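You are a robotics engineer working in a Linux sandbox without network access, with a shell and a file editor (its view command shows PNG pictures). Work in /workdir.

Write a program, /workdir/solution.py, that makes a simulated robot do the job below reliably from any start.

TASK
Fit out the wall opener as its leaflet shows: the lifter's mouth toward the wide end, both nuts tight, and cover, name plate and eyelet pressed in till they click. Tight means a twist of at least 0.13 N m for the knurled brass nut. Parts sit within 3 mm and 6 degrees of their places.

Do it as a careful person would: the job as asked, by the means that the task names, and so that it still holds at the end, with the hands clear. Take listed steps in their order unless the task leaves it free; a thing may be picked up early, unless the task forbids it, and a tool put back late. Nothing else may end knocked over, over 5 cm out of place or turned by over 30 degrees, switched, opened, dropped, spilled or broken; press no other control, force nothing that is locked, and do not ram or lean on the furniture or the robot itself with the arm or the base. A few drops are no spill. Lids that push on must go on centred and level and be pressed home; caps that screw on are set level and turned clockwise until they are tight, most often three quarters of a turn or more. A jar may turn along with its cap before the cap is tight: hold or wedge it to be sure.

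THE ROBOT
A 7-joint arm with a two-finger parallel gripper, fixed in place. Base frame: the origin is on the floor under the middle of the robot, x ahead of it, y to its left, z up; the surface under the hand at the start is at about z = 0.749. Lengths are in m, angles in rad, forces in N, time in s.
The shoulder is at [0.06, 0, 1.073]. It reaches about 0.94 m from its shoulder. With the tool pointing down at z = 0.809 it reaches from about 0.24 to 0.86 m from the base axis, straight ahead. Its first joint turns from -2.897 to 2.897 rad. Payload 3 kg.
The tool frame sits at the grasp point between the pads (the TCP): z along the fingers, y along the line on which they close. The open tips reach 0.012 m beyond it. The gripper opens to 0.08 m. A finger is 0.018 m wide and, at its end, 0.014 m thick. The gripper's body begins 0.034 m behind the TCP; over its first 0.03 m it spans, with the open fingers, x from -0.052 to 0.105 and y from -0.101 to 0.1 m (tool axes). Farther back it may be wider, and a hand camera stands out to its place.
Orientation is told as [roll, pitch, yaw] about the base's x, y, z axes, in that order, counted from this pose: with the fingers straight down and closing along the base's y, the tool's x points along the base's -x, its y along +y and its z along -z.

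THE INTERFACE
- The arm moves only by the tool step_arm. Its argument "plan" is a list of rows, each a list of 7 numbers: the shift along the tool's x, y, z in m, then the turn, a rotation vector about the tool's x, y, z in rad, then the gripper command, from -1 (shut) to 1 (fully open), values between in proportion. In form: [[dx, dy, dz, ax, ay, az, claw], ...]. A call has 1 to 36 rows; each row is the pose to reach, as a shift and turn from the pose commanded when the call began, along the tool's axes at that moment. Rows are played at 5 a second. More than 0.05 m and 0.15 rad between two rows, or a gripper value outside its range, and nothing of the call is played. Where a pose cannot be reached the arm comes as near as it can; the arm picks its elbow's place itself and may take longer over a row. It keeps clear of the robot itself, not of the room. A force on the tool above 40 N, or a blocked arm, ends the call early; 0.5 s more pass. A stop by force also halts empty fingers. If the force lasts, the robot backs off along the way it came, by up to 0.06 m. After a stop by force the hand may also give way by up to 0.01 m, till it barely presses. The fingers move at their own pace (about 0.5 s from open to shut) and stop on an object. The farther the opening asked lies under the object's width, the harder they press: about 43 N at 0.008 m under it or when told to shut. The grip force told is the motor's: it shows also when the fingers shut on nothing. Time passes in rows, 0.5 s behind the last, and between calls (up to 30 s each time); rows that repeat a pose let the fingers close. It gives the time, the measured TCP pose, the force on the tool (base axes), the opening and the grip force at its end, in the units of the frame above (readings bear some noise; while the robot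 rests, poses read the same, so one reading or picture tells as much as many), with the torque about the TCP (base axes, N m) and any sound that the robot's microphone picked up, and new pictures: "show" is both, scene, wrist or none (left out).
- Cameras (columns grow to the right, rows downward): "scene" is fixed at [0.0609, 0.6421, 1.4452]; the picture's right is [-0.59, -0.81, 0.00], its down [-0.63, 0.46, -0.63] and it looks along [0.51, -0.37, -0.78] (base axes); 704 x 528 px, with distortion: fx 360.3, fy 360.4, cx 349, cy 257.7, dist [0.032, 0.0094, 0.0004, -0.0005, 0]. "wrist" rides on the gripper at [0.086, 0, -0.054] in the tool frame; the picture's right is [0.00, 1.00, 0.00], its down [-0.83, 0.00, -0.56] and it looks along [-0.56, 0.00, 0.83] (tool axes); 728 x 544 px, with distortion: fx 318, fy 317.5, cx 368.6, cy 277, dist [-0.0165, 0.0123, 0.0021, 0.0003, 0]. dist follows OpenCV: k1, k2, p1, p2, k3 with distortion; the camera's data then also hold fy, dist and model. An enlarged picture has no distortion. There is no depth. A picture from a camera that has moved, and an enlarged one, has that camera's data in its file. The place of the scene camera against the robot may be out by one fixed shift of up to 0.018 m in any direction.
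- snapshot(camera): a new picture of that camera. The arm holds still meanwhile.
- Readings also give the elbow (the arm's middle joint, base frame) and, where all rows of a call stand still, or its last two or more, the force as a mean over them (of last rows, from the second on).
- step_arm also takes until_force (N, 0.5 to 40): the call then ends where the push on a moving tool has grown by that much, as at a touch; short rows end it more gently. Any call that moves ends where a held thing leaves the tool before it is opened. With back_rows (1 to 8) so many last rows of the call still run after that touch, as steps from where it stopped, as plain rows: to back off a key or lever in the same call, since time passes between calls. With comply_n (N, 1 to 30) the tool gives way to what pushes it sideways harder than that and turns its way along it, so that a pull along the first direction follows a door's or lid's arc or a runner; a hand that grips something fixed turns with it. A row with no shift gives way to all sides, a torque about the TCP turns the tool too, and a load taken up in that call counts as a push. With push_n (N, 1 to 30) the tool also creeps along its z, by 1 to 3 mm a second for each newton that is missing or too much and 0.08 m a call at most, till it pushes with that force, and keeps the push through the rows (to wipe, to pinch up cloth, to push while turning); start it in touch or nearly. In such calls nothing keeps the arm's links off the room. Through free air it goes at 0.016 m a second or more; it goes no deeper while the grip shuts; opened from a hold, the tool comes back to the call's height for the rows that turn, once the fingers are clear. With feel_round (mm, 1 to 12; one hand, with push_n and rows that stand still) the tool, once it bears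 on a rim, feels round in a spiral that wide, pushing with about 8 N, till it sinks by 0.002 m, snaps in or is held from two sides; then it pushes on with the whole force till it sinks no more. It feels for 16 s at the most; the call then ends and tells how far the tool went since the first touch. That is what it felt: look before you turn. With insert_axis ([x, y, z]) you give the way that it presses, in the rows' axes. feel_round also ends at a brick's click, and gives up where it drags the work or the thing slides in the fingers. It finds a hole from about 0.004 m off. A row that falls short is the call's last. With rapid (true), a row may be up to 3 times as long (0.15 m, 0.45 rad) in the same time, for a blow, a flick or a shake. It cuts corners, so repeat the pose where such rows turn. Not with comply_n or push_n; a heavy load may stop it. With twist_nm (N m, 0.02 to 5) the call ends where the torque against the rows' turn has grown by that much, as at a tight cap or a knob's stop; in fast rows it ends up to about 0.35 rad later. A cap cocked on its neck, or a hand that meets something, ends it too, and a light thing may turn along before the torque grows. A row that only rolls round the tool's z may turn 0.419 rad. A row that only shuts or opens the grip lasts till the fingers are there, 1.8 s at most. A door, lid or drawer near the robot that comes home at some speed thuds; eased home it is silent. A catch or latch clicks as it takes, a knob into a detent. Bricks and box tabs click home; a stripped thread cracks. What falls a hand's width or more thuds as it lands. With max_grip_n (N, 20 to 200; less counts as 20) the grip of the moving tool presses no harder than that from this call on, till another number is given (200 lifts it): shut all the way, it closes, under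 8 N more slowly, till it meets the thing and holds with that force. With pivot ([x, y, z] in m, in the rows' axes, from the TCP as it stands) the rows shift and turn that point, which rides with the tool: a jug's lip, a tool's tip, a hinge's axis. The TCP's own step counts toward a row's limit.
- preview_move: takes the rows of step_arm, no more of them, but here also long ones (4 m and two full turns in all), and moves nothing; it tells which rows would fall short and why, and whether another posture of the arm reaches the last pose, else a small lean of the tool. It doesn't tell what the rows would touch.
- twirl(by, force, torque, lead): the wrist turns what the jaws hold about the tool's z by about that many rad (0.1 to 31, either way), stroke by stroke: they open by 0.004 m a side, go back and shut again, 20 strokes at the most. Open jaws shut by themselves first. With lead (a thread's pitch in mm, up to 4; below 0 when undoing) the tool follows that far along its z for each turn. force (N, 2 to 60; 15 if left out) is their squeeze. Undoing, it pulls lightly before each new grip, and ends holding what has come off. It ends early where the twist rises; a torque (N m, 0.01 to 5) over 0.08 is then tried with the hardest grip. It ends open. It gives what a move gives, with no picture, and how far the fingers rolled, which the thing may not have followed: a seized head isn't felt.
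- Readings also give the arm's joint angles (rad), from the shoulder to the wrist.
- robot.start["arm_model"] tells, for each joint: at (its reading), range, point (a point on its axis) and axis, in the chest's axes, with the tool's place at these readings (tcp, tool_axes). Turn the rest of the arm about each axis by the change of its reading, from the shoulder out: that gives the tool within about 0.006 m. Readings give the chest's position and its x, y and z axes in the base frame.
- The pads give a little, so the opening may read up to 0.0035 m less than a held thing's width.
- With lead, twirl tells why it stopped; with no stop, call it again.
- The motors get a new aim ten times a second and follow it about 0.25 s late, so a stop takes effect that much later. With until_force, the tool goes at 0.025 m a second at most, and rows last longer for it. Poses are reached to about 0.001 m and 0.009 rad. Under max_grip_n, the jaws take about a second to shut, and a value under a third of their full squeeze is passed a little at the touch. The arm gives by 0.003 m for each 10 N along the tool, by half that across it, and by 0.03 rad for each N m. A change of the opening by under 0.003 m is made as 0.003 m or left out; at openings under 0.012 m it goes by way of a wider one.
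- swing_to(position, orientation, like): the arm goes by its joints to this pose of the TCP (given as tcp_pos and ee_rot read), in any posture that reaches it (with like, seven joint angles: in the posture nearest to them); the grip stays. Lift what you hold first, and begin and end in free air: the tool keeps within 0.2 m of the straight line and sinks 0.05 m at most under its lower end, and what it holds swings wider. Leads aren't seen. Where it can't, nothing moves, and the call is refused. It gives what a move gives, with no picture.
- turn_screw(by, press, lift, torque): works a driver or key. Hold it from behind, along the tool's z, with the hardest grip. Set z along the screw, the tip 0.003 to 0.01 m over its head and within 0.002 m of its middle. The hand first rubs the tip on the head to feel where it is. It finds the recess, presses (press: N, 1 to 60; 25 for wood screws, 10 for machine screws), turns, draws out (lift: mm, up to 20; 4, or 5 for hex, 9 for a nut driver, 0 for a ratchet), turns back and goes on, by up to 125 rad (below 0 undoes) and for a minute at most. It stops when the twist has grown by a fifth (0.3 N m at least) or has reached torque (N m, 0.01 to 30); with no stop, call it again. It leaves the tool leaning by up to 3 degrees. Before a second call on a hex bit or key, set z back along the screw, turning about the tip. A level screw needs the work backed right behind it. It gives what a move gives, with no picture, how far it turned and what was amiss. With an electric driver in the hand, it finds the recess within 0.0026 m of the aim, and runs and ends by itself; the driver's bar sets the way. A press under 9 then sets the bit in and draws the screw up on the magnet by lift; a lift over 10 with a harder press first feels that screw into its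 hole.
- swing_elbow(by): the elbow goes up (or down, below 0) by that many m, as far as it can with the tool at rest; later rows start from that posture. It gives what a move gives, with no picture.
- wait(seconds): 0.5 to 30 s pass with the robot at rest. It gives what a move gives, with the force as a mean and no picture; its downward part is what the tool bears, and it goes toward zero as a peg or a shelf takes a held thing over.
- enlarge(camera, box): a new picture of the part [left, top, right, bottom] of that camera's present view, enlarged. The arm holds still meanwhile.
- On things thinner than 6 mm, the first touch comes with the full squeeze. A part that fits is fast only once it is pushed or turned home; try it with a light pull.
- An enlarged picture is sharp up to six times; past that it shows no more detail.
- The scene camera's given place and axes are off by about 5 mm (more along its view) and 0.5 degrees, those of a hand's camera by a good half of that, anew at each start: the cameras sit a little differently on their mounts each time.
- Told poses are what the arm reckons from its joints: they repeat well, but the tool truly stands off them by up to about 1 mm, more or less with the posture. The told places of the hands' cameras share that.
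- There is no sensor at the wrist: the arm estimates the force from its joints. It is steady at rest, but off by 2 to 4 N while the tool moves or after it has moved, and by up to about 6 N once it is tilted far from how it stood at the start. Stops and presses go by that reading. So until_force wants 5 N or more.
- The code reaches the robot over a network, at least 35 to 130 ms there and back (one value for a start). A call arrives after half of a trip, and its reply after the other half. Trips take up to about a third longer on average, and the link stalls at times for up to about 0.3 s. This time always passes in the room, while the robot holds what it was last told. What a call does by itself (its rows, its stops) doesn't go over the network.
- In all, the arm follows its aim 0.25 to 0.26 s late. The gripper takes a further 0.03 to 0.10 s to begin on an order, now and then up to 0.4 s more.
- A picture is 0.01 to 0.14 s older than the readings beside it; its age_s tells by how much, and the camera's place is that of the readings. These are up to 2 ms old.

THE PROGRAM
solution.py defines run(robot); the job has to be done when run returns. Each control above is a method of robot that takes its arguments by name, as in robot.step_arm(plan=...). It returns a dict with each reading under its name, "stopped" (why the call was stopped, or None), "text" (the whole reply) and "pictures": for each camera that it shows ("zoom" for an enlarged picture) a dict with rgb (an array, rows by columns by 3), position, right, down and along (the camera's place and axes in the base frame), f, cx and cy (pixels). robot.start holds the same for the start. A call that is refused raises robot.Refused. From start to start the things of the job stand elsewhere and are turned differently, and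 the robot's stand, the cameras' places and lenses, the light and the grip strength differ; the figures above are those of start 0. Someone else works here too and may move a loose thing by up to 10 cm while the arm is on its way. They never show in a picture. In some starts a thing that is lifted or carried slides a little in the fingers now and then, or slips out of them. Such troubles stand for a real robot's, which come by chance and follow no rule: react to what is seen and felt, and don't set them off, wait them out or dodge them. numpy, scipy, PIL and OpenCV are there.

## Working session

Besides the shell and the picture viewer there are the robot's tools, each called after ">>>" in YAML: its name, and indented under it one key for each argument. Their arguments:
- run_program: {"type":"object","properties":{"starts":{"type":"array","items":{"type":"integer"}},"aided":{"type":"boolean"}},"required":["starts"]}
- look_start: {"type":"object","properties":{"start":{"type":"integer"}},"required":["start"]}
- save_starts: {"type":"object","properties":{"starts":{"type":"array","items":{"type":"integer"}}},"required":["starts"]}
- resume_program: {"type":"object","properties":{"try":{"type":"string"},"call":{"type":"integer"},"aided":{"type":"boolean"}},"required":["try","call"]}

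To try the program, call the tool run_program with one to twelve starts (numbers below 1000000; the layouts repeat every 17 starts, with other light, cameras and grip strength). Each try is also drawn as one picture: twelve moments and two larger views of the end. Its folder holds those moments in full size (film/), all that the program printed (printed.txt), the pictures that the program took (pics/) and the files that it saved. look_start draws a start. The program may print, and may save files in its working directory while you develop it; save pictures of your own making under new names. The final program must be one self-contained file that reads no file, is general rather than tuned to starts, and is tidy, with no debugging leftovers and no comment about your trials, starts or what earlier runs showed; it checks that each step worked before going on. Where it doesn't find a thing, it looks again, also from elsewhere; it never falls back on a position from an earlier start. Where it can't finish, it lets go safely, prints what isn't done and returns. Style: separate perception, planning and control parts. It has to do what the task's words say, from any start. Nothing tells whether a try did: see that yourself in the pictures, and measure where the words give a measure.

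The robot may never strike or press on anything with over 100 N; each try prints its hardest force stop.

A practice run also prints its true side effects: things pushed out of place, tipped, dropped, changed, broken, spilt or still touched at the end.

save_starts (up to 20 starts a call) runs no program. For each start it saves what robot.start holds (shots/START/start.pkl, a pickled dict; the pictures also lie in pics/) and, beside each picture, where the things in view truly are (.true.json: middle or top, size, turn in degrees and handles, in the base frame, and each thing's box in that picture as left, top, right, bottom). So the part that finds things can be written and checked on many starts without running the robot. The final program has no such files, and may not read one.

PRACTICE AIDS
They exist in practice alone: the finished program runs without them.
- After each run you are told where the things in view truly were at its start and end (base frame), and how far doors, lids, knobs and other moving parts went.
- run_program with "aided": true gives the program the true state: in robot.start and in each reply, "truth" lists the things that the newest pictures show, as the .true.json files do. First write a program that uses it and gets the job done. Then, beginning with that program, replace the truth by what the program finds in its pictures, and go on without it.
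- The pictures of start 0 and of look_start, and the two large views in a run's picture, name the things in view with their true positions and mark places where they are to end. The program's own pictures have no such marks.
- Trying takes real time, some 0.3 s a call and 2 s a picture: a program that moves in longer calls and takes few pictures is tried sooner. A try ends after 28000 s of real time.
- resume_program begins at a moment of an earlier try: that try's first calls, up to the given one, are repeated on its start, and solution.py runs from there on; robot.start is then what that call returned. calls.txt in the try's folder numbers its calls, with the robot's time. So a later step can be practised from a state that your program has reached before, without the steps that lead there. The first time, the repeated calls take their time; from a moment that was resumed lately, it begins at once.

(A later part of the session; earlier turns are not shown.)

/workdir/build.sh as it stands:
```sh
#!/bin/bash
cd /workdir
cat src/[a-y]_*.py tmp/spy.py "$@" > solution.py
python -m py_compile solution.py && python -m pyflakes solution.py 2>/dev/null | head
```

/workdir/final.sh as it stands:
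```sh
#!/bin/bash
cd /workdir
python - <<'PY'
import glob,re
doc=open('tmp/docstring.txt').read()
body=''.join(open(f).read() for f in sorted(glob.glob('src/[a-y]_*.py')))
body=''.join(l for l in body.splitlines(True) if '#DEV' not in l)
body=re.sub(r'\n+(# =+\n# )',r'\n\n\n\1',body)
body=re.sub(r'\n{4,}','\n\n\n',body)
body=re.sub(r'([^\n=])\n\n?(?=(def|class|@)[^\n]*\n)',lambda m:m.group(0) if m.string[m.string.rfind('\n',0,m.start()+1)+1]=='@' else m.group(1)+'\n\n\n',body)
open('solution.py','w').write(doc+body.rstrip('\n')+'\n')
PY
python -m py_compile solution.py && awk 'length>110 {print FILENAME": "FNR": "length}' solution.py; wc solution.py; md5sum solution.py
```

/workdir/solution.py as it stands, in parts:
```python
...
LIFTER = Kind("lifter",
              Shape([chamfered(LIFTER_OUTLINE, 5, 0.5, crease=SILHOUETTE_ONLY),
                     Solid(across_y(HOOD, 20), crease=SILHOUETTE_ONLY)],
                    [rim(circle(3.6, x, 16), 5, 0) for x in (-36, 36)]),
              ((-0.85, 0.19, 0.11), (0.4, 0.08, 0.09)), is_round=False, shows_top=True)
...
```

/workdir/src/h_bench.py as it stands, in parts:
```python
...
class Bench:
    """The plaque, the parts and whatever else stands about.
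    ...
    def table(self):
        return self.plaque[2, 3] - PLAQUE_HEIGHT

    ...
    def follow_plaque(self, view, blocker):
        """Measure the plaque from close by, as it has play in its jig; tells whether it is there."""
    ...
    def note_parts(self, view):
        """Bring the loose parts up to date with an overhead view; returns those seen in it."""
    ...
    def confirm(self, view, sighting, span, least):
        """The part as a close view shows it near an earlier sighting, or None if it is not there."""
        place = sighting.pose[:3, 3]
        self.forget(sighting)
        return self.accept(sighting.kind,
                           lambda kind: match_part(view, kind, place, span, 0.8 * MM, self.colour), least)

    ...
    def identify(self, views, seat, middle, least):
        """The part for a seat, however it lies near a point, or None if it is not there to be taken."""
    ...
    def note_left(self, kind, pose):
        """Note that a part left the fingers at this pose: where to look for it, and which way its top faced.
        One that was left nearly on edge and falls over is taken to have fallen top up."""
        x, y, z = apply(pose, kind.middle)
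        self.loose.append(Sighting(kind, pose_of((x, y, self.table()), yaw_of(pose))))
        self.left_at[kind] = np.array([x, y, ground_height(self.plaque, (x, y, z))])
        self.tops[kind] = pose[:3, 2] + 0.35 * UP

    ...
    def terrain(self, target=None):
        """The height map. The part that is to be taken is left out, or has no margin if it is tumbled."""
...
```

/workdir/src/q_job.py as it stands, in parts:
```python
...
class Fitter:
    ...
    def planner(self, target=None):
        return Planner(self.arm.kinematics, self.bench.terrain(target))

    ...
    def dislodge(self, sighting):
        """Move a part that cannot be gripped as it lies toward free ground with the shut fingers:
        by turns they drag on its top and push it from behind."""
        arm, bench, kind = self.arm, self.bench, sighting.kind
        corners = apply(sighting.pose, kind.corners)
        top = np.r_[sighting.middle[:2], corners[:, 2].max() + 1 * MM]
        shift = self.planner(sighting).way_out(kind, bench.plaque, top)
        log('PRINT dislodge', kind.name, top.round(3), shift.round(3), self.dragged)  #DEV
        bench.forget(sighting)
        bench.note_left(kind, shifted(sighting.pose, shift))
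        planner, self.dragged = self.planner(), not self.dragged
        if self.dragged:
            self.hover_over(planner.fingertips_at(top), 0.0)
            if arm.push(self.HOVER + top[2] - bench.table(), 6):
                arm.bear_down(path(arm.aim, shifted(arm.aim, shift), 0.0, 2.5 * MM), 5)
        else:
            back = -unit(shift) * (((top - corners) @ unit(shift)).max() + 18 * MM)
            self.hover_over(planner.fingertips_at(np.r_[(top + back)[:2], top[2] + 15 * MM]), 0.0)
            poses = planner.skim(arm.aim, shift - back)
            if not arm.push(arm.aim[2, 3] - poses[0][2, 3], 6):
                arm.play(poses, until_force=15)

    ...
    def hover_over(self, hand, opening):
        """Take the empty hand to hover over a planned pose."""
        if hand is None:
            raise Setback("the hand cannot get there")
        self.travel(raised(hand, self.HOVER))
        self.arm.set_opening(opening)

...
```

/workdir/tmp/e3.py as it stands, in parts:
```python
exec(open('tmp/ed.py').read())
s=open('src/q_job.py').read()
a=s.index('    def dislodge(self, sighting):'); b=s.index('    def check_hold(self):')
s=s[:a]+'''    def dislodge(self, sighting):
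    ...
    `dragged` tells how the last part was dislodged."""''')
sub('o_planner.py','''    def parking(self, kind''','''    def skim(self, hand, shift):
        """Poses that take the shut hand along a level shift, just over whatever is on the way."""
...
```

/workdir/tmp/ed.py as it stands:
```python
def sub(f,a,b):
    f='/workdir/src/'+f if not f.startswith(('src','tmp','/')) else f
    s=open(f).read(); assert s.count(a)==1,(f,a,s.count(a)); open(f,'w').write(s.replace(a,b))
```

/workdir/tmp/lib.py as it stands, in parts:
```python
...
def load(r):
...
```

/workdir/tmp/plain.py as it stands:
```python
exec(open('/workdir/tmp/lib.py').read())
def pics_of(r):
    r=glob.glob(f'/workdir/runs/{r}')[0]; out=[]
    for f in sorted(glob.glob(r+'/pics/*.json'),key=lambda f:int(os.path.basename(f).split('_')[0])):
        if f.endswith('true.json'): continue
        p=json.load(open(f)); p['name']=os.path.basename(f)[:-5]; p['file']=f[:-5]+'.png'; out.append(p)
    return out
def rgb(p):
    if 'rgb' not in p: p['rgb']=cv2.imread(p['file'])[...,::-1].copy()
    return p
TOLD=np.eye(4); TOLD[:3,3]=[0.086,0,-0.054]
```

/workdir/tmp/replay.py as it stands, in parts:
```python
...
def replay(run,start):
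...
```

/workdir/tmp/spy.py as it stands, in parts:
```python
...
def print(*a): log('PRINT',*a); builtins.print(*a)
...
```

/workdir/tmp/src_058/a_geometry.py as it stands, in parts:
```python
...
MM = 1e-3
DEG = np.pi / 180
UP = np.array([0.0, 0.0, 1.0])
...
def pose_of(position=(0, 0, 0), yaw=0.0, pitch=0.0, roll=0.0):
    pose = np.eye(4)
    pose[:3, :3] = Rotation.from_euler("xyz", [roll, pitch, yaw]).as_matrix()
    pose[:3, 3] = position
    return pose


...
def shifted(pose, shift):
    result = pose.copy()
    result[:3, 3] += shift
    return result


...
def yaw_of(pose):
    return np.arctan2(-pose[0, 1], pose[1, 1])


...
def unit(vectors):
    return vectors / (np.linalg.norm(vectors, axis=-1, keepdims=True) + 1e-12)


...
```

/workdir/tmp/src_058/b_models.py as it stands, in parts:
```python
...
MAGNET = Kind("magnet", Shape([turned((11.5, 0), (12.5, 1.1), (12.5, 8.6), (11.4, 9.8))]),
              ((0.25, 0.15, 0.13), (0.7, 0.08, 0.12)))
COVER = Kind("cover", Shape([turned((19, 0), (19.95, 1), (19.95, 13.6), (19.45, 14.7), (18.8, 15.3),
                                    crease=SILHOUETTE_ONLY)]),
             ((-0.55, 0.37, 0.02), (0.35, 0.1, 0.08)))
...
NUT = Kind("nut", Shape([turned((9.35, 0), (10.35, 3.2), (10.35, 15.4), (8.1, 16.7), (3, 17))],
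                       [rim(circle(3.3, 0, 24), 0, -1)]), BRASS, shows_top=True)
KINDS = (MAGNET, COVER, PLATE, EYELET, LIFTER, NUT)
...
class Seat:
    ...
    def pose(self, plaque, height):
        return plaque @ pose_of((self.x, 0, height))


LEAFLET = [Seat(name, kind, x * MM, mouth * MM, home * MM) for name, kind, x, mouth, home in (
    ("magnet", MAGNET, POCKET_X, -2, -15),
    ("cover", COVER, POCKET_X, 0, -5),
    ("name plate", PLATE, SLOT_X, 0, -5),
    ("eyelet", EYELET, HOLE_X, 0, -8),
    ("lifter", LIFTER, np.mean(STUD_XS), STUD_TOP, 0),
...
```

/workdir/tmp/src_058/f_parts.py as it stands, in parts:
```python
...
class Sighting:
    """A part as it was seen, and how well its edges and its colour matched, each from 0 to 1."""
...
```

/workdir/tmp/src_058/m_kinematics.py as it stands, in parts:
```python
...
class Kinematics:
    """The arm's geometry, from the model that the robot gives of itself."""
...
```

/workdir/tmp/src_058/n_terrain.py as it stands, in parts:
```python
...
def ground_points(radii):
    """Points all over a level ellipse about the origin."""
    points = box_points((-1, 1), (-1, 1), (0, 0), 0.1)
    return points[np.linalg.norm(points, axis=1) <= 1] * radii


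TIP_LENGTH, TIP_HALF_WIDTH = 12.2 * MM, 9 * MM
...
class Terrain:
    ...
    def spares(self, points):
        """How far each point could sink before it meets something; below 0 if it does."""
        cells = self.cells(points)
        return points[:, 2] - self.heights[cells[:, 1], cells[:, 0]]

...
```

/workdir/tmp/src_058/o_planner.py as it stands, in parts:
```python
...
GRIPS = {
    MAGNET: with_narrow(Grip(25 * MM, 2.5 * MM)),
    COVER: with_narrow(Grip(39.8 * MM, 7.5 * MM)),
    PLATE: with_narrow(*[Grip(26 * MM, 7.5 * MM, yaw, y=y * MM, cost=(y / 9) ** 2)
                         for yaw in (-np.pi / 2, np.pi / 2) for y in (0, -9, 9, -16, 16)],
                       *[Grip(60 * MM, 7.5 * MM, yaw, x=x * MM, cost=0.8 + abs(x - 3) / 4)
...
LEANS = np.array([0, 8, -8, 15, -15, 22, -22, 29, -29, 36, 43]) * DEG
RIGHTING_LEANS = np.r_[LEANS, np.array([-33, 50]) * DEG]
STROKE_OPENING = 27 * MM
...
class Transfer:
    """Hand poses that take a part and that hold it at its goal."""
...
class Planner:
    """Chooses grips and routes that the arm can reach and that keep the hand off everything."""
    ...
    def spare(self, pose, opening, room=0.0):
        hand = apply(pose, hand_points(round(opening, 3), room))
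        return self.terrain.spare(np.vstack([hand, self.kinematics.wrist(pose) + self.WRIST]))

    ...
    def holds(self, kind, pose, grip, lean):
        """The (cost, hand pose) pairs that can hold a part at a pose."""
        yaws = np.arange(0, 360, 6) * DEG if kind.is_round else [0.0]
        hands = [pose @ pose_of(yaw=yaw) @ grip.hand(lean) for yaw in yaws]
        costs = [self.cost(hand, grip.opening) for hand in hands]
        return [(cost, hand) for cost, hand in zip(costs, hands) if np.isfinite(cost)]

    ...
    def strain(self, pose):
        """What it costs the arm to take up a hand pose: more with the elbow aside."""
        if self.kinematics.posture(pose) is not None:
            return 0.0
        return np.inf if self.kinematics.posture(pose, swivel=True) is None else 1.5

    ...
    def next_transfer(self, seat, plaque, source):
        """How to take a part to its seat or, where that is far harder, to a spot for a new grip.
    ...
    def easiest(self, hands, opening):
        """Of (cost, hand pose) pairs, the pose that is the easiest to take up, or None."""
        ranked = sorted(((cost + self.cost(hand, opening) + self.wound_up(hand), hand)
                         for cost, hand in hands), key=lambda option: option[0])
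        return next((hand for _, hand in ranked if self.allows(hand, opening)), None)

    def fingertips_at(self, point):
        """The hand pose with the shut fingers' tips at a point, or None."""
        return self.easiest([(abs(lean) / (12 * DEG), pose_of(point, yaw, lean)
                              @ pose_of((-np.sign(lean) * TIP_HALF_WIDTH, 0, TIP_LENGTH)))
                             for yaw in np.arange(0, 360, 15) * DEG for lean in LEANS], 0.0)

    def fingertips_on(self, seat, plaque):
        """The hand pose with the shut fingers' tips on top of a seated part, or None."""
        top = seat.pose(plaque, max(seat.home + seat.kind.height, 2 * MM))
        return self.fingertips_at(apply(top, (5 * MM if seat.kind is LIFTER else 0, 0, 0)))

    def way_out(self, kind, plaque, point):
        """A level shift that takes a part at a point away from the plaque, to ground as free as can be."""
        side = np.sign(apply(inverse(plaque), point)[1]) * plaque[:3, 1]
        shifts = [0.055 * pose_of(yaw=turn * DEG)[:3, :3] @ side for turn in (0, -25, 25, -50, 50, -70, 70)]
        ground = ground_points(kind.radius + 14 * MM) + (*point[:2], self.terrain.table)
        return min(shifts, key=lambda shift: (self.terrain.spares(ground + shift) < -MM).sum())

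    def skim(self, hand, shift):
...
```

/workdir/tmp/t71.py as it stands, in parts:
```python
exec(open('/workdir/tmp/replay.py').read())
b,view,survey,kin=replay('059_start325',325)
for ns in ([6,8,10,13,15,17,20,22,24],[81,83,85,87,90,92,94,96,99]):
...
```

```bash
cd /workdir; nproc; cat > tmp/t72.py <<'E'
exec(open('/workdir/tmp/replay.py').read())
b,view,survey,kin=replay('059_start325',325)
seat=LEAFLET[0]
survey([6,8,10,13,15,17,20,22,24])
def show():
    print([(s.kind.name,s.pose[:3,3].round(3).tolist(),round(s.score,2)) for s in b.loose], b.plaque[:3,3].round(4))
show()
b.note_parts(view(27)); show()
b.follow_plaque(view(42),(MAGNET.shape,seat.pose(b.plaque,seat.home)))
b.note_parts(view(46)); show()
survey([81,83,85,87,90,92,94,96,99]); show()
b.follow_plaque(view(104),(MAGNET.shape,seat.pose(b.plaque,seat.home)))
b.note_parts(view(107)); show()
m=b.identify([view(z) for z in (110,112,114,117)],seat,np.array([.392,.247,.745]),0.44)
m=b.confirm(view(121,0.036),m,12*MM,0.44); show()
pl=Planner(kin,b.terrain(m)); t,d=pl.next_transfer(seat,b.plaque,m.pose); print(' plan',t.grip is not None,round(t.cost,1),d)
for g in GRIPS[MAGNET]:
  for lean in LEANS:
    h=pl.holds(MAGNET,m.pose,g,lean)
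    if h: print(g.play,round(lean/DEG),[(round(c,1),round(yaw_of(x)/DEG),round(pl.strain(x),1)) for c,x in h])
print(kin.limits[6])
E
python tmp/t72.py
```

```text
2
[('lifter', [0.356, 0.598, 0.741], np.float64(0.81)), ('nut', [0.411, 0.514, 0.741], np.float64(0.78)), ('eyelet', [0.313, 0.504, 0.741], np.float64(0.76)), ('nut', [0.367, 0.464, 0.741], np.float64(0.72)), ('name plate', [0.306, 0.435, 0.741], np.float64(0.65)), ('cover', [0.301, 0.313, 0.741], np.float64(0.82)), ('magnet', [0.367, 0.325, 0.741], np.float64(0.64)), ('nut', [0.505, 0.348, 0.77], np.float64(0.41))] [0.5299 0.4606 0.7701]
[('eyelet', [0.313, 0.503, 0.741], np.float64(0.84)), ('cover', [0.301, 0.312, 0.741], np.float64(0.84)), ('nut', [0.367, 0.463, 0.741], np.float64(0.72)), ('magnet', [0.367, 0.325, 0.741], np.float64(0.71)), ('nut', [0.41, 0.514, 0.741], np.float64(0.69)), ('name plate', [0.306, 0.436, 0.741], np.float64(0.6)), ('lifter', [0.356, 0.598, 0.741], np.float64(0.81))] [0.5299 0.4606 0.7701]
[('cover', [0.301, 0.312, 0.741], np.float64(0.84)), ('lifter', [0.355, 0.599, 0.741], np.float64(0.83)), ('magnet', [0.404, 0.256, 0.741], np.float64(0.78)), ('eyelet', [0.313, 0.504, 0.741], np.float64(0.78)), ('nut', [0.367, 0.464, 0.741], np.float64(0.77)), ('name plate', [0.306, 0.435, 0.741], np.float64(0.68)), ('nut', [0.41, 0.514, 0.741], np.float64(0.69))] [0.5304 0.4609 0.7694]
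[('lifter', [0.355, 0.598, 0.74], np.float64(0.83)), ('eyelet', [0.313, 0.504, 0.74], np.float64(0.77)), ('nut', [0.41, 0.515, 0.74], np.float64(0.75)), ('nut', [0.366, 0.464, 0.74], np.float64(0.67)), ('name plate', [0.306, 0.435, 0.74], np.float64(0.56)), ('nut', [0.524, 0.424, 0.769], np.float64(0.52)), ('cover', [0.302, 0.312, 0.74], np.float64(0.84)), ('magnet', [0.393, 0.246, 0.74], np.float64(0.84)), ('nut', [0.506, 0.348, 0.769], np.float64(0.4))] [0.5302 0.4609 0.7693]
[('cover', [0.302, 0.312, 0.741], np.float64(0.85)), ('magnet', [0.393, 0.247, 0.741], np.float64(0.84)), ('lifter', [0.355, 0.598, 0.741], np.float64(0.83)), ('eyelet', [0.313, 0.503, 0.741], np.float64(0.78)), ('name plate', [0.306, 0.434, 0.741], np.float64(0.68)), ('nut', [0.506, 0.348, 0.77], np.float64(0.41)), ('nut', [0.41, 0.515, 0.74], np.float64(0.75)), ('nut', [0.366, 0.464, 0.74], np.float64(0.67))] [0.5305 0.4612 0.7696]
[('magnet', [0.392, 0.248, 0.741], np.float64(0.35)), ('cover', [0.302, 0.312, 0.741], np.float64(0.85)), ('lifter', [0.355, 0.598, 0.741], np.float64(0.83)), ('eyelet', [0.313, 0.503, 0.741], np.float64(0.78)), ('name plate', [0.306, 0.434, 0.741], np.float64(0.68)), ('nut', [0.506, 0.348, 0.77], np.float64(0.41)), ('nut', [0.41, 0.515, 0.74], np.float64(0.75)), ('nut', [0.366, 0.464, 0.74], np.float64(0.67))] [0.5305 0.4612 0.7696]
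 plan True 7.4 False
0.011 -29 [(4.0, -102, 0.0), (4.0, -96, 0.0), (4.0, -90, 0.0), (4.0, -84, 0.0), (4.0, -78, 0.0)]
0.005 -29 [(4.0, -102, 0.0), (4.0, -96, 0.0), (4.0, -90, 0.0), (4.0, -84, 0.0), (4.0, -78, 0.0)]
[-3.64774  2.07694]
```

```bash
cd /workdir; python - <<'E'
exec(open('tmp/ed.py').read())
sub('o_planner.py','''    def fingertips_at(self, point):
        """The hand pose with the shut fingers' tips at a point, or None."""
        return self.easiest([(abs(lean) / (12 * DEG), pose_of(point, yaw, lean)
                              @ pose_of((-np.sign(lean) * TIP_HALF_WIDTH, 0, TIP_LENGTH)))
                             for yaw in np.arange(0, 360, 15) * DEG for lean in LEANS], 0.0)
''','''    def fingertips_at(self, *points, shift=(0, 0, 0)):
        """The hand pose with the shut fingers' tips at one of the points, or None. Earlier points
        are preferred, and so are poses that leave room to move by the shift."""
        ways = []
        for (rank, point), yaw, lean in itertools.product(enumerate(points), range(0, 360, 15), WIDE_LEANS):
            hand = pose_of(point, yaw * DEG, lean) @ pose_of((-np.sign(lean) * TIP_HALF_WIDTH, 0, TIP_LENGTH))
            blocked = np.any(shift) and self.spare(shifted(hand, shift), 0.0) < 0
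            ways.append((2 * rank + abs(lean) / (12 * DEG) + 8 * blocked, hand))
        return self.easiest(ways, 0.0)
''')
sub('o_planner.py','''        ground = ground_points(kind.radius + 14 * MM) + (*point[:2], self.terrain.table)
        return min(shifts, key=lambda shift: (self.terrain.spares(ground + shift) < -MM).sum())
''','''        floor, ground = kind.radius + 14 * MM, ground_points(kind.radius + 60 * MM)
        rise = np.maximum(np.linalg.norm(ground, axis=1) - floor, 0)
        funnel = ground + np.outer(rise, UP) + (*point[:2], self.terrain.table)
        return min(shifts, key=lambda shift: (self.terrain.spares(funnel + shift) < -MM) @ (1 / (rise + floor)))
''')
s=open('src/o_planner.py').read().replace('RIGHTING_LEANS','WIDE_LEANS'); open('src/o_planner.py','w').write(s)
sub('q_job.py','''            self.hover_over(planner.fingertips_at(top), 0.0)
''','''            brink = top + 0.6 * kind.inner_radius * unit(shift)
            self.hover_over(planner.fingertips_at(top, brink, shift=shift), 0.0)
''')
E
grep -n "RIGHTING\|WIDE_LEANS" src/*.py | cut -c1-150
cat > tmp/t70.py <<'E'
exec(open('/workdir/tmp/replay.py').read())
import time
b=Bench(); b.plaque,b.standing,b.colour,L=pickle.load(open('/workdir/tmp/b325.pkl','rb'))
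kin=Kinematics(pickle.load(open('/workdir/shots/325/start.pkl','rb')))
K={k.name:k for k in KINDS}
for kind in (MAGNET,NUT,COVER):
  for x,y in ((0.393,0.247),(0.393,0.241),(0.393,0.235),(0.393,0.231),(0.35,0.238),(0.44,0.245),(0.47,0.25),(0.5,0.265),(0.42,0.4),(0.427,0.5)):
    b.loose=[Sighting(K[n],p) for n,p in L]
    m=Sighting(kind,pose_of((x,y,b.table())))
    pl=Planner(kin,b.terrain(m)); t,d=pl.next_transfer([s for s in LEAFLET if s.kind is kind][0],b.plaque,m.pose)
    top=m.pose[:3,3]+[0,0,kind.height+MM]; sh=pl.way_out(kind,b.plaque,top)
    b.note_left(kind,shifted(m.pose,sh)); pl=Planner(kin,b.terrain()); t0=time.time()
    h=pl.fingertips_at(top,top+0.6*kind.inner_radius*unit(sh),shift=sh)
    print(kind.name,x,y,round(t.cost,1),sh.round(3),None if h is None else (h[:3,3].round(3),round(yaw_of(h)/DEG),round(np.arcsin(-h[2,0])/DEG),round(pl.spare(shifted(h,sh),0)*1e3)),round(time.time()-t0,1))
E
python tmp/t70.py
```

```text
src/o_planner.py:49:WIDE_LEANS = np.r_[LEANS, np.array([-33, 50]) * DEG]
src/o_planner.py:221:        for (rank, point), yaw, lean in itertools.product(enumerate(points), range(0, 360, 15), WIDE_LEANS):
src/o_planner.py:257:        for lean, fall in sorted(itertools.product(WIDE_LEANS, np.array([0, 2.5, 5]) * MM), key=risk):
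src/o_planner.py:274:            for lean in WIDE_LEANS if abs(roll) < 22 * DEG else []:
src/o_planner.py:277:                after = min((pose_of(pitch=other) @ held for other in WIDE_LEANS), key=tilt_of)
magnet 0.393 0.247 7.4 [-0.019  0.052  0.   ] (array([0.393, 0.246, 0.766]), -90, -33, 1) 0.8
magnet 0.393 0.241 8.6 [-0.019  0.052  0.   ] (array([0.393, 0.245, 0.766]), 90, 50, 0) 0.7
magnet 0.393 0.235 inf [-0.019  0.052  0.   ] (array([0.39 , 0.246, 0.766]), 90, 50, 0) 0.7
magnet 0.393 0.231 inf [-0.019  0.052  0.   ] (array([0.39 , 0.242, 0.766]), 90, 50, 0) 0.7
magnet 0.35 0.238 inf [-0.019  0.052  0.   ] (array([0.35 , 0.242, 0.766]), 90, 50, 1) 0.3
magnet 0.44 0.245 10.0 [-0.035  0.042  0.   ] (array([0.44 , 0.247, 0.766]), 105, 43, 1) 0.3
magnet 0.47 0.25 inf [-0.05   0.023  0.   ] (array([0.47 , 0.25 , 0.766]), 90, 36, 1) 0.3
magnet 0.5 0.265 2.8 [-0.055 -0.     0.   ] (array([0.5  , 0.265, 0.766]), 105, 36, 1) 0.6
magnet 0.42 0.4 0.0 [-0.055 -0.     0.   ] (array([0.42 , 0.4  , 0.763]), 90, 0, 1) 0.9
magnet 0.427 0.5 inf [-0.05   0.023  0.   ] (array([0.427, 0.5  , 0.766]), 180, 36, 1) 0.5
nut 0.393 0.247 7.4 [-0.035  0.042  0.   ] (array([0.393, 0.246, 0.773]), -90, -33, 1) 0.3
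nut 0.393 0.241 8.6 [-0.035  0.042  0.   ] (array([0.393, 0.245, 0.773]), 90, 50, 1) 0.5
nut 0.393 0.235 inf [-0.019  0.052  0.   ] (array([0.393, 0.239, 0.773]), 90, 50, 1) 0.5
nut 0.393 0.231 inf [-0.019  0.052  0.   ] (array([0.393, 0.235, 0.773]), 90, 50, 1) 0.5
nut 0.35 0.238 inf [-0.05   0.023  0.   ] (array([0.35 , 0.242, 0.773]), 90, 50, 1) 0.5
nut 0.44 0.245 10.0 [-0.035  0.042  0.   ] (array([0.436, 0.251, 0.773]), 75, 43, 1) 0.3
nut 0.47 0.25 inf [-0.05   0.023  0.   ] (array([0.47 , 0.25 , 0.774]), 90, 36, 1) 0.3
nut 0.5 0.265 3.3 [-0.055 -0.     0.   ] (array([0.501, 0.263, 0.773]), 105, 29, 1) 0.3
nut 0.42 0.4 0.2 [-0.055 -0.     0.   ] (array([0.42 , 0.4  , 0.771]), 105, 0, 1) 0.6
nut 0.427 0.5 inf [-0.05   0.023  0.   ] (array([0.427, 0.5  , 0.771]), 105, 0, 1) 1.0
cover 0.393 0.247 7.4 [-0.019  0.052  0.   ] (array([0.393, 0.246, 0.772]), -90, -33, 1) 0.3
cover 0.393 0.241 7.4 [-0.019  0.052  0.   ] (array([0.394, 0.244, 0.771]), 75, 50, 1) 0.3
cover 0.393 0.235 inf [-0.019  0.052  0.   ] (array([0.389, 0.245, 0.772]), -90, -33, 1) 0.3
cover 0.393 0.231 inf [-0.019  0.052  0.   ] (array([0.389, 0.246, 0.771]), 90, 50, 1) 0.3
cover 0.35 0.238 inf [-0.019  0.052  0.   ] (array([0.346, 0.248, 0.772]), -75, -33, 1) 0.3
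cover 0.44 0.245 10.5 [-0.035  0.042  0.   ] (array([0.432, 0.256, 0.772]), 90, 43, 1) 0.3
cover 0.47 0.25 7.0 [-0.05   0.023  0.   ] (array([0.47 , 0.25 , 0.772]), 90, 36, 1) 0.3
cover 0.5 0.265 2.8 [-0.055 -0.     0.   ] (array([0.501, 0.263, 0.772]), 105, 29, 1) 0.3
cover 0.42 0.4 0.0 [-0.055 -0.     0.   ] (array([0.42 , 0.4  , 0.769]), 90, 0, 1) 0.6
cover 0.427 0.5 1.0 [-0.05  -0.023  0.   ] (array([0.421, 0.5  , 0.771]), 180, -15, 0) 0.4
```

```bash
cd /workdir; cat > tmp/short_d.py <<'E'

LEAFLET[:]=LEAFLET[:1]
_nt=Planner.next_transfer
def nt(self,seat,plaque,source):
    if source[1,3]<0.27: return Transfer(None,None,None,np.inf),True
    return _nt(self,seat,plaque,source)
Planner.next_transfer=nt
E
cat tmp/short_d.py > tmp/short_e.py; echo "WIDE_LEANS=np.array([0,8,15,22,29,36,43,50])*DEG" >> tmp/short_e.py; ./build.sh tmp/short_d.py
```

```text
(no output)
```

>>> resume_program:
  try: "059_start325"
  call: 63
  aided: true

```text
start 325: the program crashed; ended at 151 s after 0 calls; force stops 0; side effects: none; picture: runs/062_start325/film.png
truly, at the start (base frame, m): pot magnet middle [0.366, 0.325, 0.745], turned 72.0 degrees; hooded iron lifter middle [0.355, 0.597, 0.752], turned 91.0 degrees; walnut magnet cover middle [0.301, 0.311, 0.748], turned -80.0 degrees; green name plate middle [0.306, 0.434, 0.747], turned 157.0 degrees; brass hanging eyelet middle [0.313, 0.503, 0.748], turned 115.0 degrees; knurled brass nut middle [0.366, 0.463, 0.748], turned -105.0 degrees; knurled brass nut middle [0.41, 0.513, 0.748], turned -4.0 degrees; caddy end panel middle [0.543, 0.16, 0.808], turned 0.0 degrees; caddy end panel middle [0.385, 0.205, 0.808], turned 0.0 degrees; caddy cross divider middle [0.363, 0.16, 0.779], turned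 0.0 degrees; pine slat middle [0.45, 0.116, 0.758], turned -90.0 degrees; caddy cross divider middle [0.565, 0.205, 0.779], turned 0.0 degrees; pine slat middle [0.45, 0.078, 0.758], turned -90.0 degrees; pine slat middle [0.45, 0.041, 0.758], turned -90.0 degrees; walnut slat middle [0.45, 0.003, 0.758], turned -90.0 degrees; walnut grip middle [0.607, 0.015, 0.765], turned -2.0 degrees
truly, at the end (base frame, m): pot magnet middle [0.392, 0.246, 0.745], turned 78.0 degrees; hooded iron lifter middle [0.355, 0.597, 0.752], turned 91.0 degrees; walnut magnet cover middle [0.301, 0.311, 0.748], turned -80.0 degrees; green name plate middle [0.306, 0.434, 0.747], turned 157.0 degrees; brass hanging eyelet middle [0.313, 0.503, 0.748], turned 115.0 degrees; knurled brass nut middle [0.366, 0.463, 0.748], turned -105.0 degrees; knurled brass nut middle [0.41, 0.513, 0.748], turned -4.0 degrees; caddy end panel middle [0.385, 0.205, 0.808], turned 0.0 degrees; caddy end panel middle [0.543, 0.16, 0.808], turned 0.0 degrees; caddy cross divider middle [0.363, 0.16, 0.779], turned 0.0 degrees; caddy cross divider middle [0.565, 0.205, 0.779], turned 0.0 degrees; pine slat middle [0.45, 0.116, 0.758], turned -90.0 degrees; opener plaque middle [0.53, 0.46, 0.766], turned -90.0 degrees; pine slat middle [0.45, 0.078, 0.758], turned -90.0 degrees; pine slat middle [0.45, 0.041, 0.758], turned -90.0 degrees; walnut slat middle [0.45, 0.003, 0.758], turned -90.0 degrees
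Traceback (most recent call last):
  File "solution.py", line 2211, in run
    try: _run(SPY)
         ~~~~^^^^^
  File "solution.py", line 2168, in run
    fitter = Fitter(robot)
  File "solution.py", line 1700, in __init__
    self.eyes = Eyes(robot, self.arm)
                ~~~~^^^^^^^^^^^^^^^^^
  File "solution.py", line 819, in __init__
    self.lens = robot.start["pictures"]["wrist"]
                ~~~~~~~~~~~~~~~~~~~~~~~^^^^^^^^^
KeyError: 'wrist'
```

>>> resume_program:
  try: "059_start325"
  call: 65
  aided: true

```text
start 325: the program ran to its end; ended at 282 s after 70 calls; force stops 0; side effects: none; picture: runs/063_start325/film.png
truly, at the start (base frame, m): pot magnet middle [0.366, 0.325, 0.745], turned 72.0 degrees; hooded iron lifter middle [0.355, 0.597, 0.752], turned 91.0 degrees; walnut magnet cover middle [0.301, 0.311, 0.748], turned -80.0 degrees; green name plate middle [0.306, 0.434, 0.747], turned 157.0 degrees; brass hanging eyelet middle [0.313, 0.503, 0.748], turned 115.0 degrees; knurled brass nut middle [0.366, 0.463, 0.748], turned -105.0 degrees; knurled brass nut middle [0.41, 0.513, 0.748], turned -4.0 degrees; caddy end panel middle [0.543, 0.16, 0.808], turned 0.0 degrees; caddy end panel middle [0.385, 0.205, 0.808], turned 0.0 degrees; caddy cross divider middle [0.363, 0.16, 0.779], turned 0.0 degrees; pine slat middle [0.45, 0.116, 0.758], turned -90.0 degrees; caddy cross divider middle [0.565, 0.205, 0.779], turned 0.0 degrees; pine slat middle [0.45, 0.078, 0.758], turned -90.0 degrees; pine slat middle [0.45, 0.041, 0.758], turned -90.0 degrees; walnut slat middle [0.45, 0.003, 0.758], turned -90.0 degrees; walnut grip middle [0.607, 0.015, 0.765], turned -2.0 degrees
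truly, at the end (base frame, m): pot magnet middle [0.53, 0.408, 0.759], turned 78.0 degrees; hooded iron lifter middle [0.355, 0.597, 0.752], turned 91.0 degrees; walnut magnet cover middle [0.301, 0.311, 0.748], turned -80.0 degrees; green name plate middle [0.306, 0.434, 0.747], turned 157.0 degrees; brass hanging eyelet middle [0.313, 0.503, 0.748], turned 115.0 degrees; knurled brass nut middle [0.366, 0.463, 0.748], turned -105.0 degrees; knurled brass nut middle [0.41, 0.513, 0.748], turned -4.0 degrees; opener plaque middle [0.53, 0.46, 0.766], turned -90.0 degrees; caddy end panel middle [0.385, 0.205, 0.808], turned 0.0 degrees; caddy cross divider middle [0.565, 0.205, 0.779], turned 0.0 degrees; leaflet middle [0.791, 0.468, 0.873], turned -90.0 degrees; caddy end panel middle [0.543, 0.16, 0.808], turned 0.0 degrees; pine slat middle [0.45, 0.116, 0.758], turned -90.0 degrees
Setback: the magnet cannot be reached.
The wall opener is fitted out.
```

```bash
cd /workdir; grep -A12 "PRINT dislodge" runs/063_start325/log.txt | cut -c1-230; grep "^confirm\|^PLAN" runs/063_start325/log.txt | cut -c1-150; ./build.sh tmp/short_e.py
```

```text
PRINT dislodge magnet [0.392 0.247 0.752] [-0.019  0.052  0.   ] False
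   #25 swing 0  201.8 [0.3925, 0.2458, 0.941] [ -0.2 -32.8 -89.9] F [ 1.7  2.2 -1.4] Tz -0.11 0.0799 0.0 [-0.5  0.2  1.3  2.4 -0.6  1.3 -3.6]  
   #26 step_ 5  203.4 [0.3923, 0.2459, 0.8072] [ -0.1 -32.9 -90. ] F [-0.7  1.2 -0.5] Tz 0.06 0.0799 0.0   
   #27 step_ 2 {'max_grip_n': 200} 205.2 [0.3922, 0.2459, 0.807] [  0.2 -32.9 -90.2] F [-0.8  0.6 -1.2] Tz 0.05 0.0 27.0   
   #28 step_ 27 {'until_force': 6} 210.6 [0.3928, 0.2458, 0.7648] [  0.2 -32.9 -90.2] F [0.6 0.6 1. ] Tz -0.07 0.0 26.9 [-0.1  0.7  0.8  2.3 -1.   1.2 -3.2] stopped in row 24: the force on the tool changed by as much as was asked;
   #29 step_ 23 {'push_n': 5, 'insert_axis': [0.5446390350150272, -0.0, 0.8386705679454239]} 215.8 [0.3745, 0.2971, 0.7645] [  0.3 -33.  -90.3] F [ 0.6 -1.1  5.2] Tz 0.08 0.0 26.8 [ 0.   0.8  0.8  2.2 -1.   1.2 -3.1]  
PRINT Setback: the magnet cannot be reached.
   #30 step_ 2 {'max_grip_n': 200} 216.9 [0.3745, 0.2971, 0.7645] [  0.2 -33.  -90.3] F [ 0.6 -1.2  5.2] Tz 0.09 0.0 27.2   
   #31 step_ 4  218.6 [0.3739, 0.2975, 0.8032] [  0.2 -32.9 -90.2] F [-0.2  1.2 -2.3] Tz -0.18 0.0 27.5   
   #32 step_ 5  222.0 [0.3734, 0.298, 0.9395] [  0.1 -33.1 -90. ] F [ 0.9  3.  -2.3] Tz 0.02 0.0 26.8   
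   #33 swing 0  225.9 [0.53, 0.4083, 0.9405] [  0.2  -0.2 105. ] F [ 0.1  0.3 -0.4] Tz -0.01 0.0 27.1 [ 0.7  0.4  0.   1.9 -0.   0.9 -1.1]  
   #34 step_ 4  227.4 [0.5303, 0.4077, 0.8244] [-1.000e-01  2.000e-01  1.051e+02] F [-0.8 -0.8 -0.9] Tz 0.01 0.0 27.0   
   #35 step_ 2 {'max_grip_n': 200} 229.3 [0.5303, 0.4077, 0.8244] [-1.000e-01  2.000e-01  1.051e+02] F [-0.8 -0.7 -0.9] Tz 0.01 0.0799 0.0   
confirm [('magnet', [0.3924, 0.247, 0.741], 0, 0, 0.89, 1.0)]
confirm [('magnet', [0.3741, 0.2979, 0.7413], -154, 0, 0.71, 1.0)]
PLAN magnet True Grip(width=0.025, tips=0.0025, yaw=0.0, x=0.0, y=0.0, cost=0.0, play=0.011, leans=(-0.2792526803190927, 0.7853981633974483)) 0.7 lean
confirm [('magnet', [0.374, 0.2979, 0.7406], 0, 0, 0.86, 1.0)]
PLAN magnet True Grip(width=0.025, tips=0.0025, yaw=0.0, x=0.0, y=0.0, cost=0.0, play=0.011, leans=(-0.2792526803190927, 0.7853981633974483)) 0.7 lean
confirm [('magnet', [0.374, 0.298, 0.7406], 0, 0, 0.85, 1.0)]
```

>>> resume_program:
  try: "059_start325"
  call: 65
  aided: true

```text
start 325: the program ran to its end; ended at 273 s after 70 calls; force stops 0; side effects: none; picture: runs/064_start325/film.png
truly, at the start (base frame, m): pot magnet middle [0.366, 0.325, 0.745], turned 72.0 degrees; hooded iron lifter middle [0.355, 0.597, 0.752], turned 91.0 degrees; walnut magnet cover middle [0.301, 0.311, 0.748], turned -80.0 degrees; green name plate middle [0.306, 0.434, 0.747], turned 157.0 degrees; brass hanging eyelet middle [0.313, 0.503, 0.748], turned 115.0 degrees; knurled brass nut middle [0.366, 0.463, 0.748], turned -105.0 degrees; knurled brass nut middle [0.41, 0.513, 0.748], turned -4.0 degrees; caddy end panel middle [0.543, 0.16, 0.808], turned 0.0 degrees; caddy end panel middle [0.385, 0.205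, 0.808], turned 0.0 degrees; caddy cross divider middle [0.363, 0.16, 0.779], turned 0.0 degrees; pine slat middle [0.45, 0.116, 0.758], turned -90.0 degrees; caddy cross divider middle [0.565, 0.205, 0.779], turned 0.0 degrees; pine slat middle [0.45, 0.078, 0.758], turned -90.0 degrees; pine slat middle [0.45, 0.041, 0.758], turned -90.0 degrees; walnut slat middle [0.45, 0.003, 0.758], turned -90.0 degrees; walnut grip middle [0.607, 0.015, 0.765], turned -2.0 degrees
truly, at the end (base frame, m): pot magnet middle [0.53, 0.408, 0.759], turned 73.0 degrees; hooded iron lifter middle [0.355, 0.597, 0.752], turned 91.0 degrees; walnut magnet cover middle [0.301, 0.311, 0.748], turned -80.0 degrees; green name plate middle [0.306, 0.434, 0.747], turned 157.0 degrees; brass hanging eyelet middle [0.313, 0.503, 0.748], turned 115.0 degrees; knurled brass nut middle [0.366, 0.463, 0.748], turned -105.0 degrees; knurled brass nut middle [0.41, 0.513, 0.748], turned -4.0 degrees; opener plaque middle [0.53, 0.46, 0.766], turned -90.0 degrees; caddy end panel middle [0.385, 0.205, 0.808], turned 0.0 degrees; caddy cross divider middle [0.565, 0.205, 0.779], turned 0.0 degrees; leaflet middle [0.791, 0.468, 0.873], turned -90.0 degrees; caddy end panel middle [0.543, 0.16, 0.808], turned 0.0 degrees; pine slat middle [0.45, 0.116, 0.758], turned -90.0 degrees
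Setback: the magnet cannot be reached.
The wall opener is fitted out.
```

```bash
cd /workdir; grep -A6 "PRINT dislodge" runs/064_start325/log.txt | cut -c1-200; grep "^confirm" runs/064_start325/log.txt | cut -c1-100; ./final.sh; python tmp/unused.py; grep -n "def way_out" -A9 solution.py; grep -n "def fingertips_at" -A10 solution.py
```

```text
PRINT dislodge magnet [0.393 0.247 0.752] [-0.019  0.052  0.   ] False
   #25 swing 0  193.5 [0.3928, 0.2505, 0.9411] [ 0.1 49.8 90.1] F [-0.4  1.9 -1. ] Tz 0.04 0.0799 0.0 [ 0.8  0.2  0.1  2.2 -0.5  1.5 -0.4]  
   #26 step_ 5  195.2 [0.393, 0.2501, 0.8061] [ 0.1 50.  90. ] F [ 0.3  3.1 -1.4] Tz 0.02 0.0799 0.0   
   #27 step_ 2 {'max_grip_n': 200} 197.1 [0.393, 0.2501, 0.8063] [ 0.1 50.  90. ] F [ 0.3  3.  -1.4] Tz 0.01 0.0 26.9   
   #28 step_ 27 {'until_force': 6} 202.4 [0.3935, 0.2504, 0.7643] [ 0.1 50.  90. ] F [1.1 2.3 0.3] Tz -0.09 0.0 26.9 [ 0.8  0.6  0.   2.1 -0.6  1.2 -0.3] stopped in row 24: the force on the tool chang
   #29 step_ 23 {'push_n': 5, 'insert_axis': [-0.7660444431189779, 5.551115123125783e-17, 0.6427876096865391]} 207.7 [0.3742, 0.3012, 0.7641] [-0.1 50.3 89.9] F [2.2 0.3 4.7] Tz -0.3 0.0 26.8 [ 0.9  0
PRINT Setback: the magnet cannot be reached.
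confirm [('magnet', [0.3926, 0.2467, 0.7408], 0, 0, 0.92, 1.0)]
confirm [('magnet', [0.3757, 0.2949, 0.7418], 154, 0, 0.67, 1.0)]
confirm [('magnet', [0.3752, 0.2951, 0.7406], 0, 0, 0.84, 0.89)]
confirm [('magnet', [0.3755, 0.2953, 0.7406], 0, 0, 0.85, 0.84)]
solution.py: 1474: 112
  2166  12758 105932 solution.py
4b801fe4c103bd1731f7d44832ee6313  solution.py
unused ['_', '__init__', '__post_init__']
undefined []
1467:    def way_out(self, kind, plaque, point):
1468-        """A level shift that takes a part at a point away from the plaque, to ground as free as can be."""
1469-        side = np.sign(apply(inverse(plaque), point)[1]) * plaque[:3, 1]
1470-        shifts = [0.055 * pose_of(yaw=turn * DEG)[:3, :3] @ side for turn in (0, -25, 25, -50, 50, -70, 70)]
1471-        floor, ground = kind.radius + 14 * MM, ground_points(kind.radius + 60 * MM)
1472-        rise = np.maximum(np.linalg.norm(ground, axis=1) - floor, 0)
1473-        funnel = ground + np.outer(rise, UP) + (*point[:2], self.terrain.table)
1474-        return min(shifts, key=lambda shift: (self.terrain.spares(funnel + shift) < -MM) @ (1 / (rise + floor)))
1475-
1476-    def skim(self, hand, shift):
1452:    def fingertips_at(self, *points, shift=(0, 0, 0)):
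1453-        """The hand pose with the shut fingers' tips at one of the points, or None. Earlier points
1454-        are preferred, and so are poses that leave room to move by the shift."""
1455-        ways = []
1456-        for (rank, point), yaw, lean in itertools.product(enumerate(points), range(0, 360, 15), WIDE_LEANS):
1457-            hand = pose_of(point, yaw * DEG, lean) @ pose_of((-np.sign(lean) * TIP_HALF_WIDTH, 0, TIP_LENGTH))
1458-            blocked = np.any(shift) and self.spare(shifted(hand, shift), 0.0) < 0
1459-            ways.append((2 * rank + abs(lean) / (12 * DEG) + 8 * blocked, hand))
1460-        return self.easiest(ways, 0.0)
1461-
1462-    def fingertips_on(self, seat, plaque):
```

```bash
cd /workdir; python - <<'E'
exec(open('tmp/ed.py').read())
sub('o_planner.py','''        funnel = ground + np.outer(rise, UP) + (*point[:2], self.terrain.table)
        return min(shifts, key=lambda shift: (self.terrain.spares(funnel + shift) < -MM) @ (1 / (rise + floor)))
''','''        funnel = ground + np.outer(rise, UP) + (*point[:2], self.terrain.table)
        weights = (floor / (floor + rise)) ** 3
        return min(shifts, key=lambda shift: weights[self.terrain.spares(funnel + shift) < -MM].sum())
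''')
E
python tmp/t70.py | cut -c1-110 | head -10
python - <<'E'
exec(open('/workdir/tmp/replay.py').read())
for st,(x,y,a) in ((204,(.53,.46,-90)),(205,(.53,.41,-90)),(207,(.63,.46,-90)),(208,(.615,.559,-45)),(211,(.58,.56,-90)),(212,(.63,.56,-90)),(216,(.44,.63,0)),(219,(.39,.68,0))):
    kin=Kinematics(pickle.load(open(f'/workdir/shots/{st}/start.pkl','rb')))
    b=Bench(); b.plaque=pose_of((x,y,.7688),a*DEG); out=[]
    for s in LEAFLET:
        h=Planner(kin,b.terrain()).fingertips_on(s,b.plaque); out.append(None if h is None else round(np.arcsin(-h[2,0])/DEG)); b.seated.append(s)
    print(st%17,out)
E
```

```text
magnet 0.393 0.247 7.4 [-0.019  0.052  0.   ] (array([0.393, 0.246, 0.766]), -90, -33, 1) 0.3
magnet 0.393 0.241 8.6 [-0.019  0.052  0.   ] (array([0.393, 0.245, 0.766]), 90, 50, 0) 0.3
magnet 0.393 0.235 inf [-0.019  0.052  0.   ] (array([0.39 , 0.246, 0.766]), 90, 50, 0) 0.3
magnet 0.393 0.231 inf [-0.019  0.052  0.   ] (array([0.39 , 0.242, 0.766]), 90, 50, 0) 0.3
magnet 0.35 0.238 inf [-0.05   0.023  0.   ] (array([0.35 , 0.242, 0.766]), 90, 50, 1) 0.3
magnet 0.44 0.245 10.0 [-0.035  0.042  0.   ] (array([0.44 , 0.247, 0.766]), 105, 43, 1) 0.3
magnet 0.47 0.25 inf [-0.05   0.023  0.   ] (array([0.47 , 0.25 , 0.766]), 90, 36, 1) 0.3
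magnet 0.5 0.265 2.8 [-0.055 -0.     0.   ] (array([0.5  , 0.265, 0.766]), 105, 36, 1) 0.3
magnet 0.42 0.4 0.0 [-0.055 -0.     0.   ] (array([0.42 , 0.4  , 0.763]), 90, 0, 1) 0.5
magnet 0.427 0.5 inf [-0.019 -0.052  0.   ] (array([0.427, 0.5  , 0.766]), 180, 36, 1) 0.3
0 [0, 0, 0, 0, 0, 0, 0]
1 [0, 0, 0, 0, 0, 0, 0]
3 [0, 0, 0, -15, 0, 0, -8]
4 [-8, -8, -15, -15, -8, -8, -8]
7 [0, 0, 0, -33, -8, 0, -22]
8 [0, 0, 0, 43, -22, -15, -33]
12 [0, 0, -15, 0, 0, 0, 0]
15 [-8, -8, -15, 0, 0, 0, 0]
```

```bash
cd /workdir; python - <<'E'
exec(open('tmp/ed.py').read())
sub('o_planner.py','def fingertips_at(self, *points, shift=(0, 0, 0)):','def fingertips_at(self, *points, leans=WIDE_LEANS, shift=(0, 0, 0)):')
sub('o_planner.py','range(0, 360, 15), WIDE_LEANS):','range(0, 360, 15), leans):')
sub('o_planner.py','(5 * MM if seat.kind is LIFTER else 0, 0, 0)))','(5 * MM if seat.kind is LIFTER else 0, 0, 0)), leans=LEANS)')
E
python - <<'E'
exec(open('/workdir/tmp/replay.py').read())
for st,(x,y,a) in ((211,(.58,.56,-90)),(212,(.63,.56,-90))):
    kin=Kinematics(pickle.load(open(f'/workdir/shots/{st}/start.pkl','rb')))
    b=Bench(); b.plaque=pose_of((x,y,.7688),a*DEG); out=[]
    for s in LEAFLET:
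        h=Planner(kin,b.terrain()).fingertips_on(s,b.plaque); out.append(None if h is None else round(np.arcsin(-h[2,0])/DEG)); b.seated.append(s)
    print(st%17,out)
E
./final.sh; python tmp/unused.py; cp solution.py tmp/final_065.py; rm -rf tmp/src_065; cp -r src tmp/src_065; diff tmp/final_058.py solution.py
```

```text
7 [0, 0, 0, 36, -8, 0, -22]
8 [0, 0, 0, 43, -22, -15, -29]
  2167  12763 105996 solution.py
2d2f108697d02282138139d5e8980281  solution.py
unused ['_', '__init__', '__post_init__']
undefined []
1284c1284
< RIGHTING_LEANS = np.r_[LEANS, np.array([-33, 50]) * DEG]
---
> WIDE_LEANS = np.r_[LEANS, np.array([-33, 50]) * DEG]
1452,1456c1452,1460
<     def fingertips_at(self, point):
<         """The hand pose with the shut fingers' tips at a point, or None."""
<         return self.easiest([(abs(lean) / (12 * DEG), pose_of(point, yaw, lean)
<                               @ pose_of((-np.sign(lean) * TIP_HALF_WIDTH, 0, TIP_LENGTH)))
<                              for yaw in np.arange(0, 360, 15) * DEG for lean in LEANS], 0.0)
---
>     def fingertips_at(self, *points, leans=WIDE_LEANS, shift=(0, 0, 0)):
>         """The hand pose with the shut fingers' tips at one of the points, or None. Earlier points
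>         are preferred, and so are poses that leave room to move by the shift."""
>         ways = []
>         for (rank, point), yaw, lean in itertools.product(enumerate(points), range(0, 360, 15), leans):
>             hand = pose_of(point, yaw * DEG, lean) @ pose_of((-np.sign(lean) * TIP_HALF_WIDTH, 0, TIP_LENGTH))
>             blocked = np.any(shift) and self.spare(shifted(hand, shift), 0.0) < 0
>             ways.append((2 * rank + abs(lean) / (12 * DEG) + 8 * blocked, hand))
>         return self.easiest(ways, 0.0)
1461c1465
<         return self.fingertips_at(apply(top, (5 * MM if seat.kind is LIFTER else 0, 0, 0)))
---
>         return self.fingertips_at(apply(top, (5 * MM if seat.kind is LIFTER else 0, 0, 0)), leans=LEANS)
1467,1468c1471,1475
<         ground = ground_points(kind.radius + 14 * MM) + (*point[:2], self.terrain.table)
<         return min(shifts, key=lambda shift: (self.terrain.spares(ground + shift) < -MM).sum())
---
>         floor, ground = kind.radius + 14 * MM, ground_points(kind.radius + 60 * MM)
>         rise = np.maximum(np.linalg.norm(ground, axis=1) - floor, 0)
>         funnel = ground + np.outer(rise, UP) + (*point[:2], self.terrain.table)
>         weights = (floor / (floor + rise)) ** 3
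>         return min(shifts, key=lambda shift: weights[self.terrain.spares(funnel + shift) < -MM].sum())
1486c1493
<         for lean, fall in sorted(itertools.product(RIGHTING_LEANS, np.array([0, 2.5, 5]) * MM), key=risk):
---
>         for lean, fall in sorted(itertools.product(WIDE_LEANS, np.array([0, 2.5, 5]) * MM), key=risk):
1503c1510
<             for lean in RIGHTING_LEANS if abs(roll) < 22 * DEG else []:
---
>             for lean in WIDE_LEANS if abs(roll) < 22 * DEG else []:
1506c1513
<                 after = min((pose_of(pitch=other) @ held for other in RIGHTING_LEANS), key=tilt_of)
---
>                 after = min((pose_of(pitch=other) @ held for other in WIDE_LEANS), key=tilt_of)
1881c1888,1889
<             self.hover_over(planner.fingertips_at(top), 0.0)
---
>             brink = top + 0.6 * kind.inner_radius * unit(shift)
>             self.hover_over(planner.fingertips_at(top, brink, shift=shift), 0.0)
```

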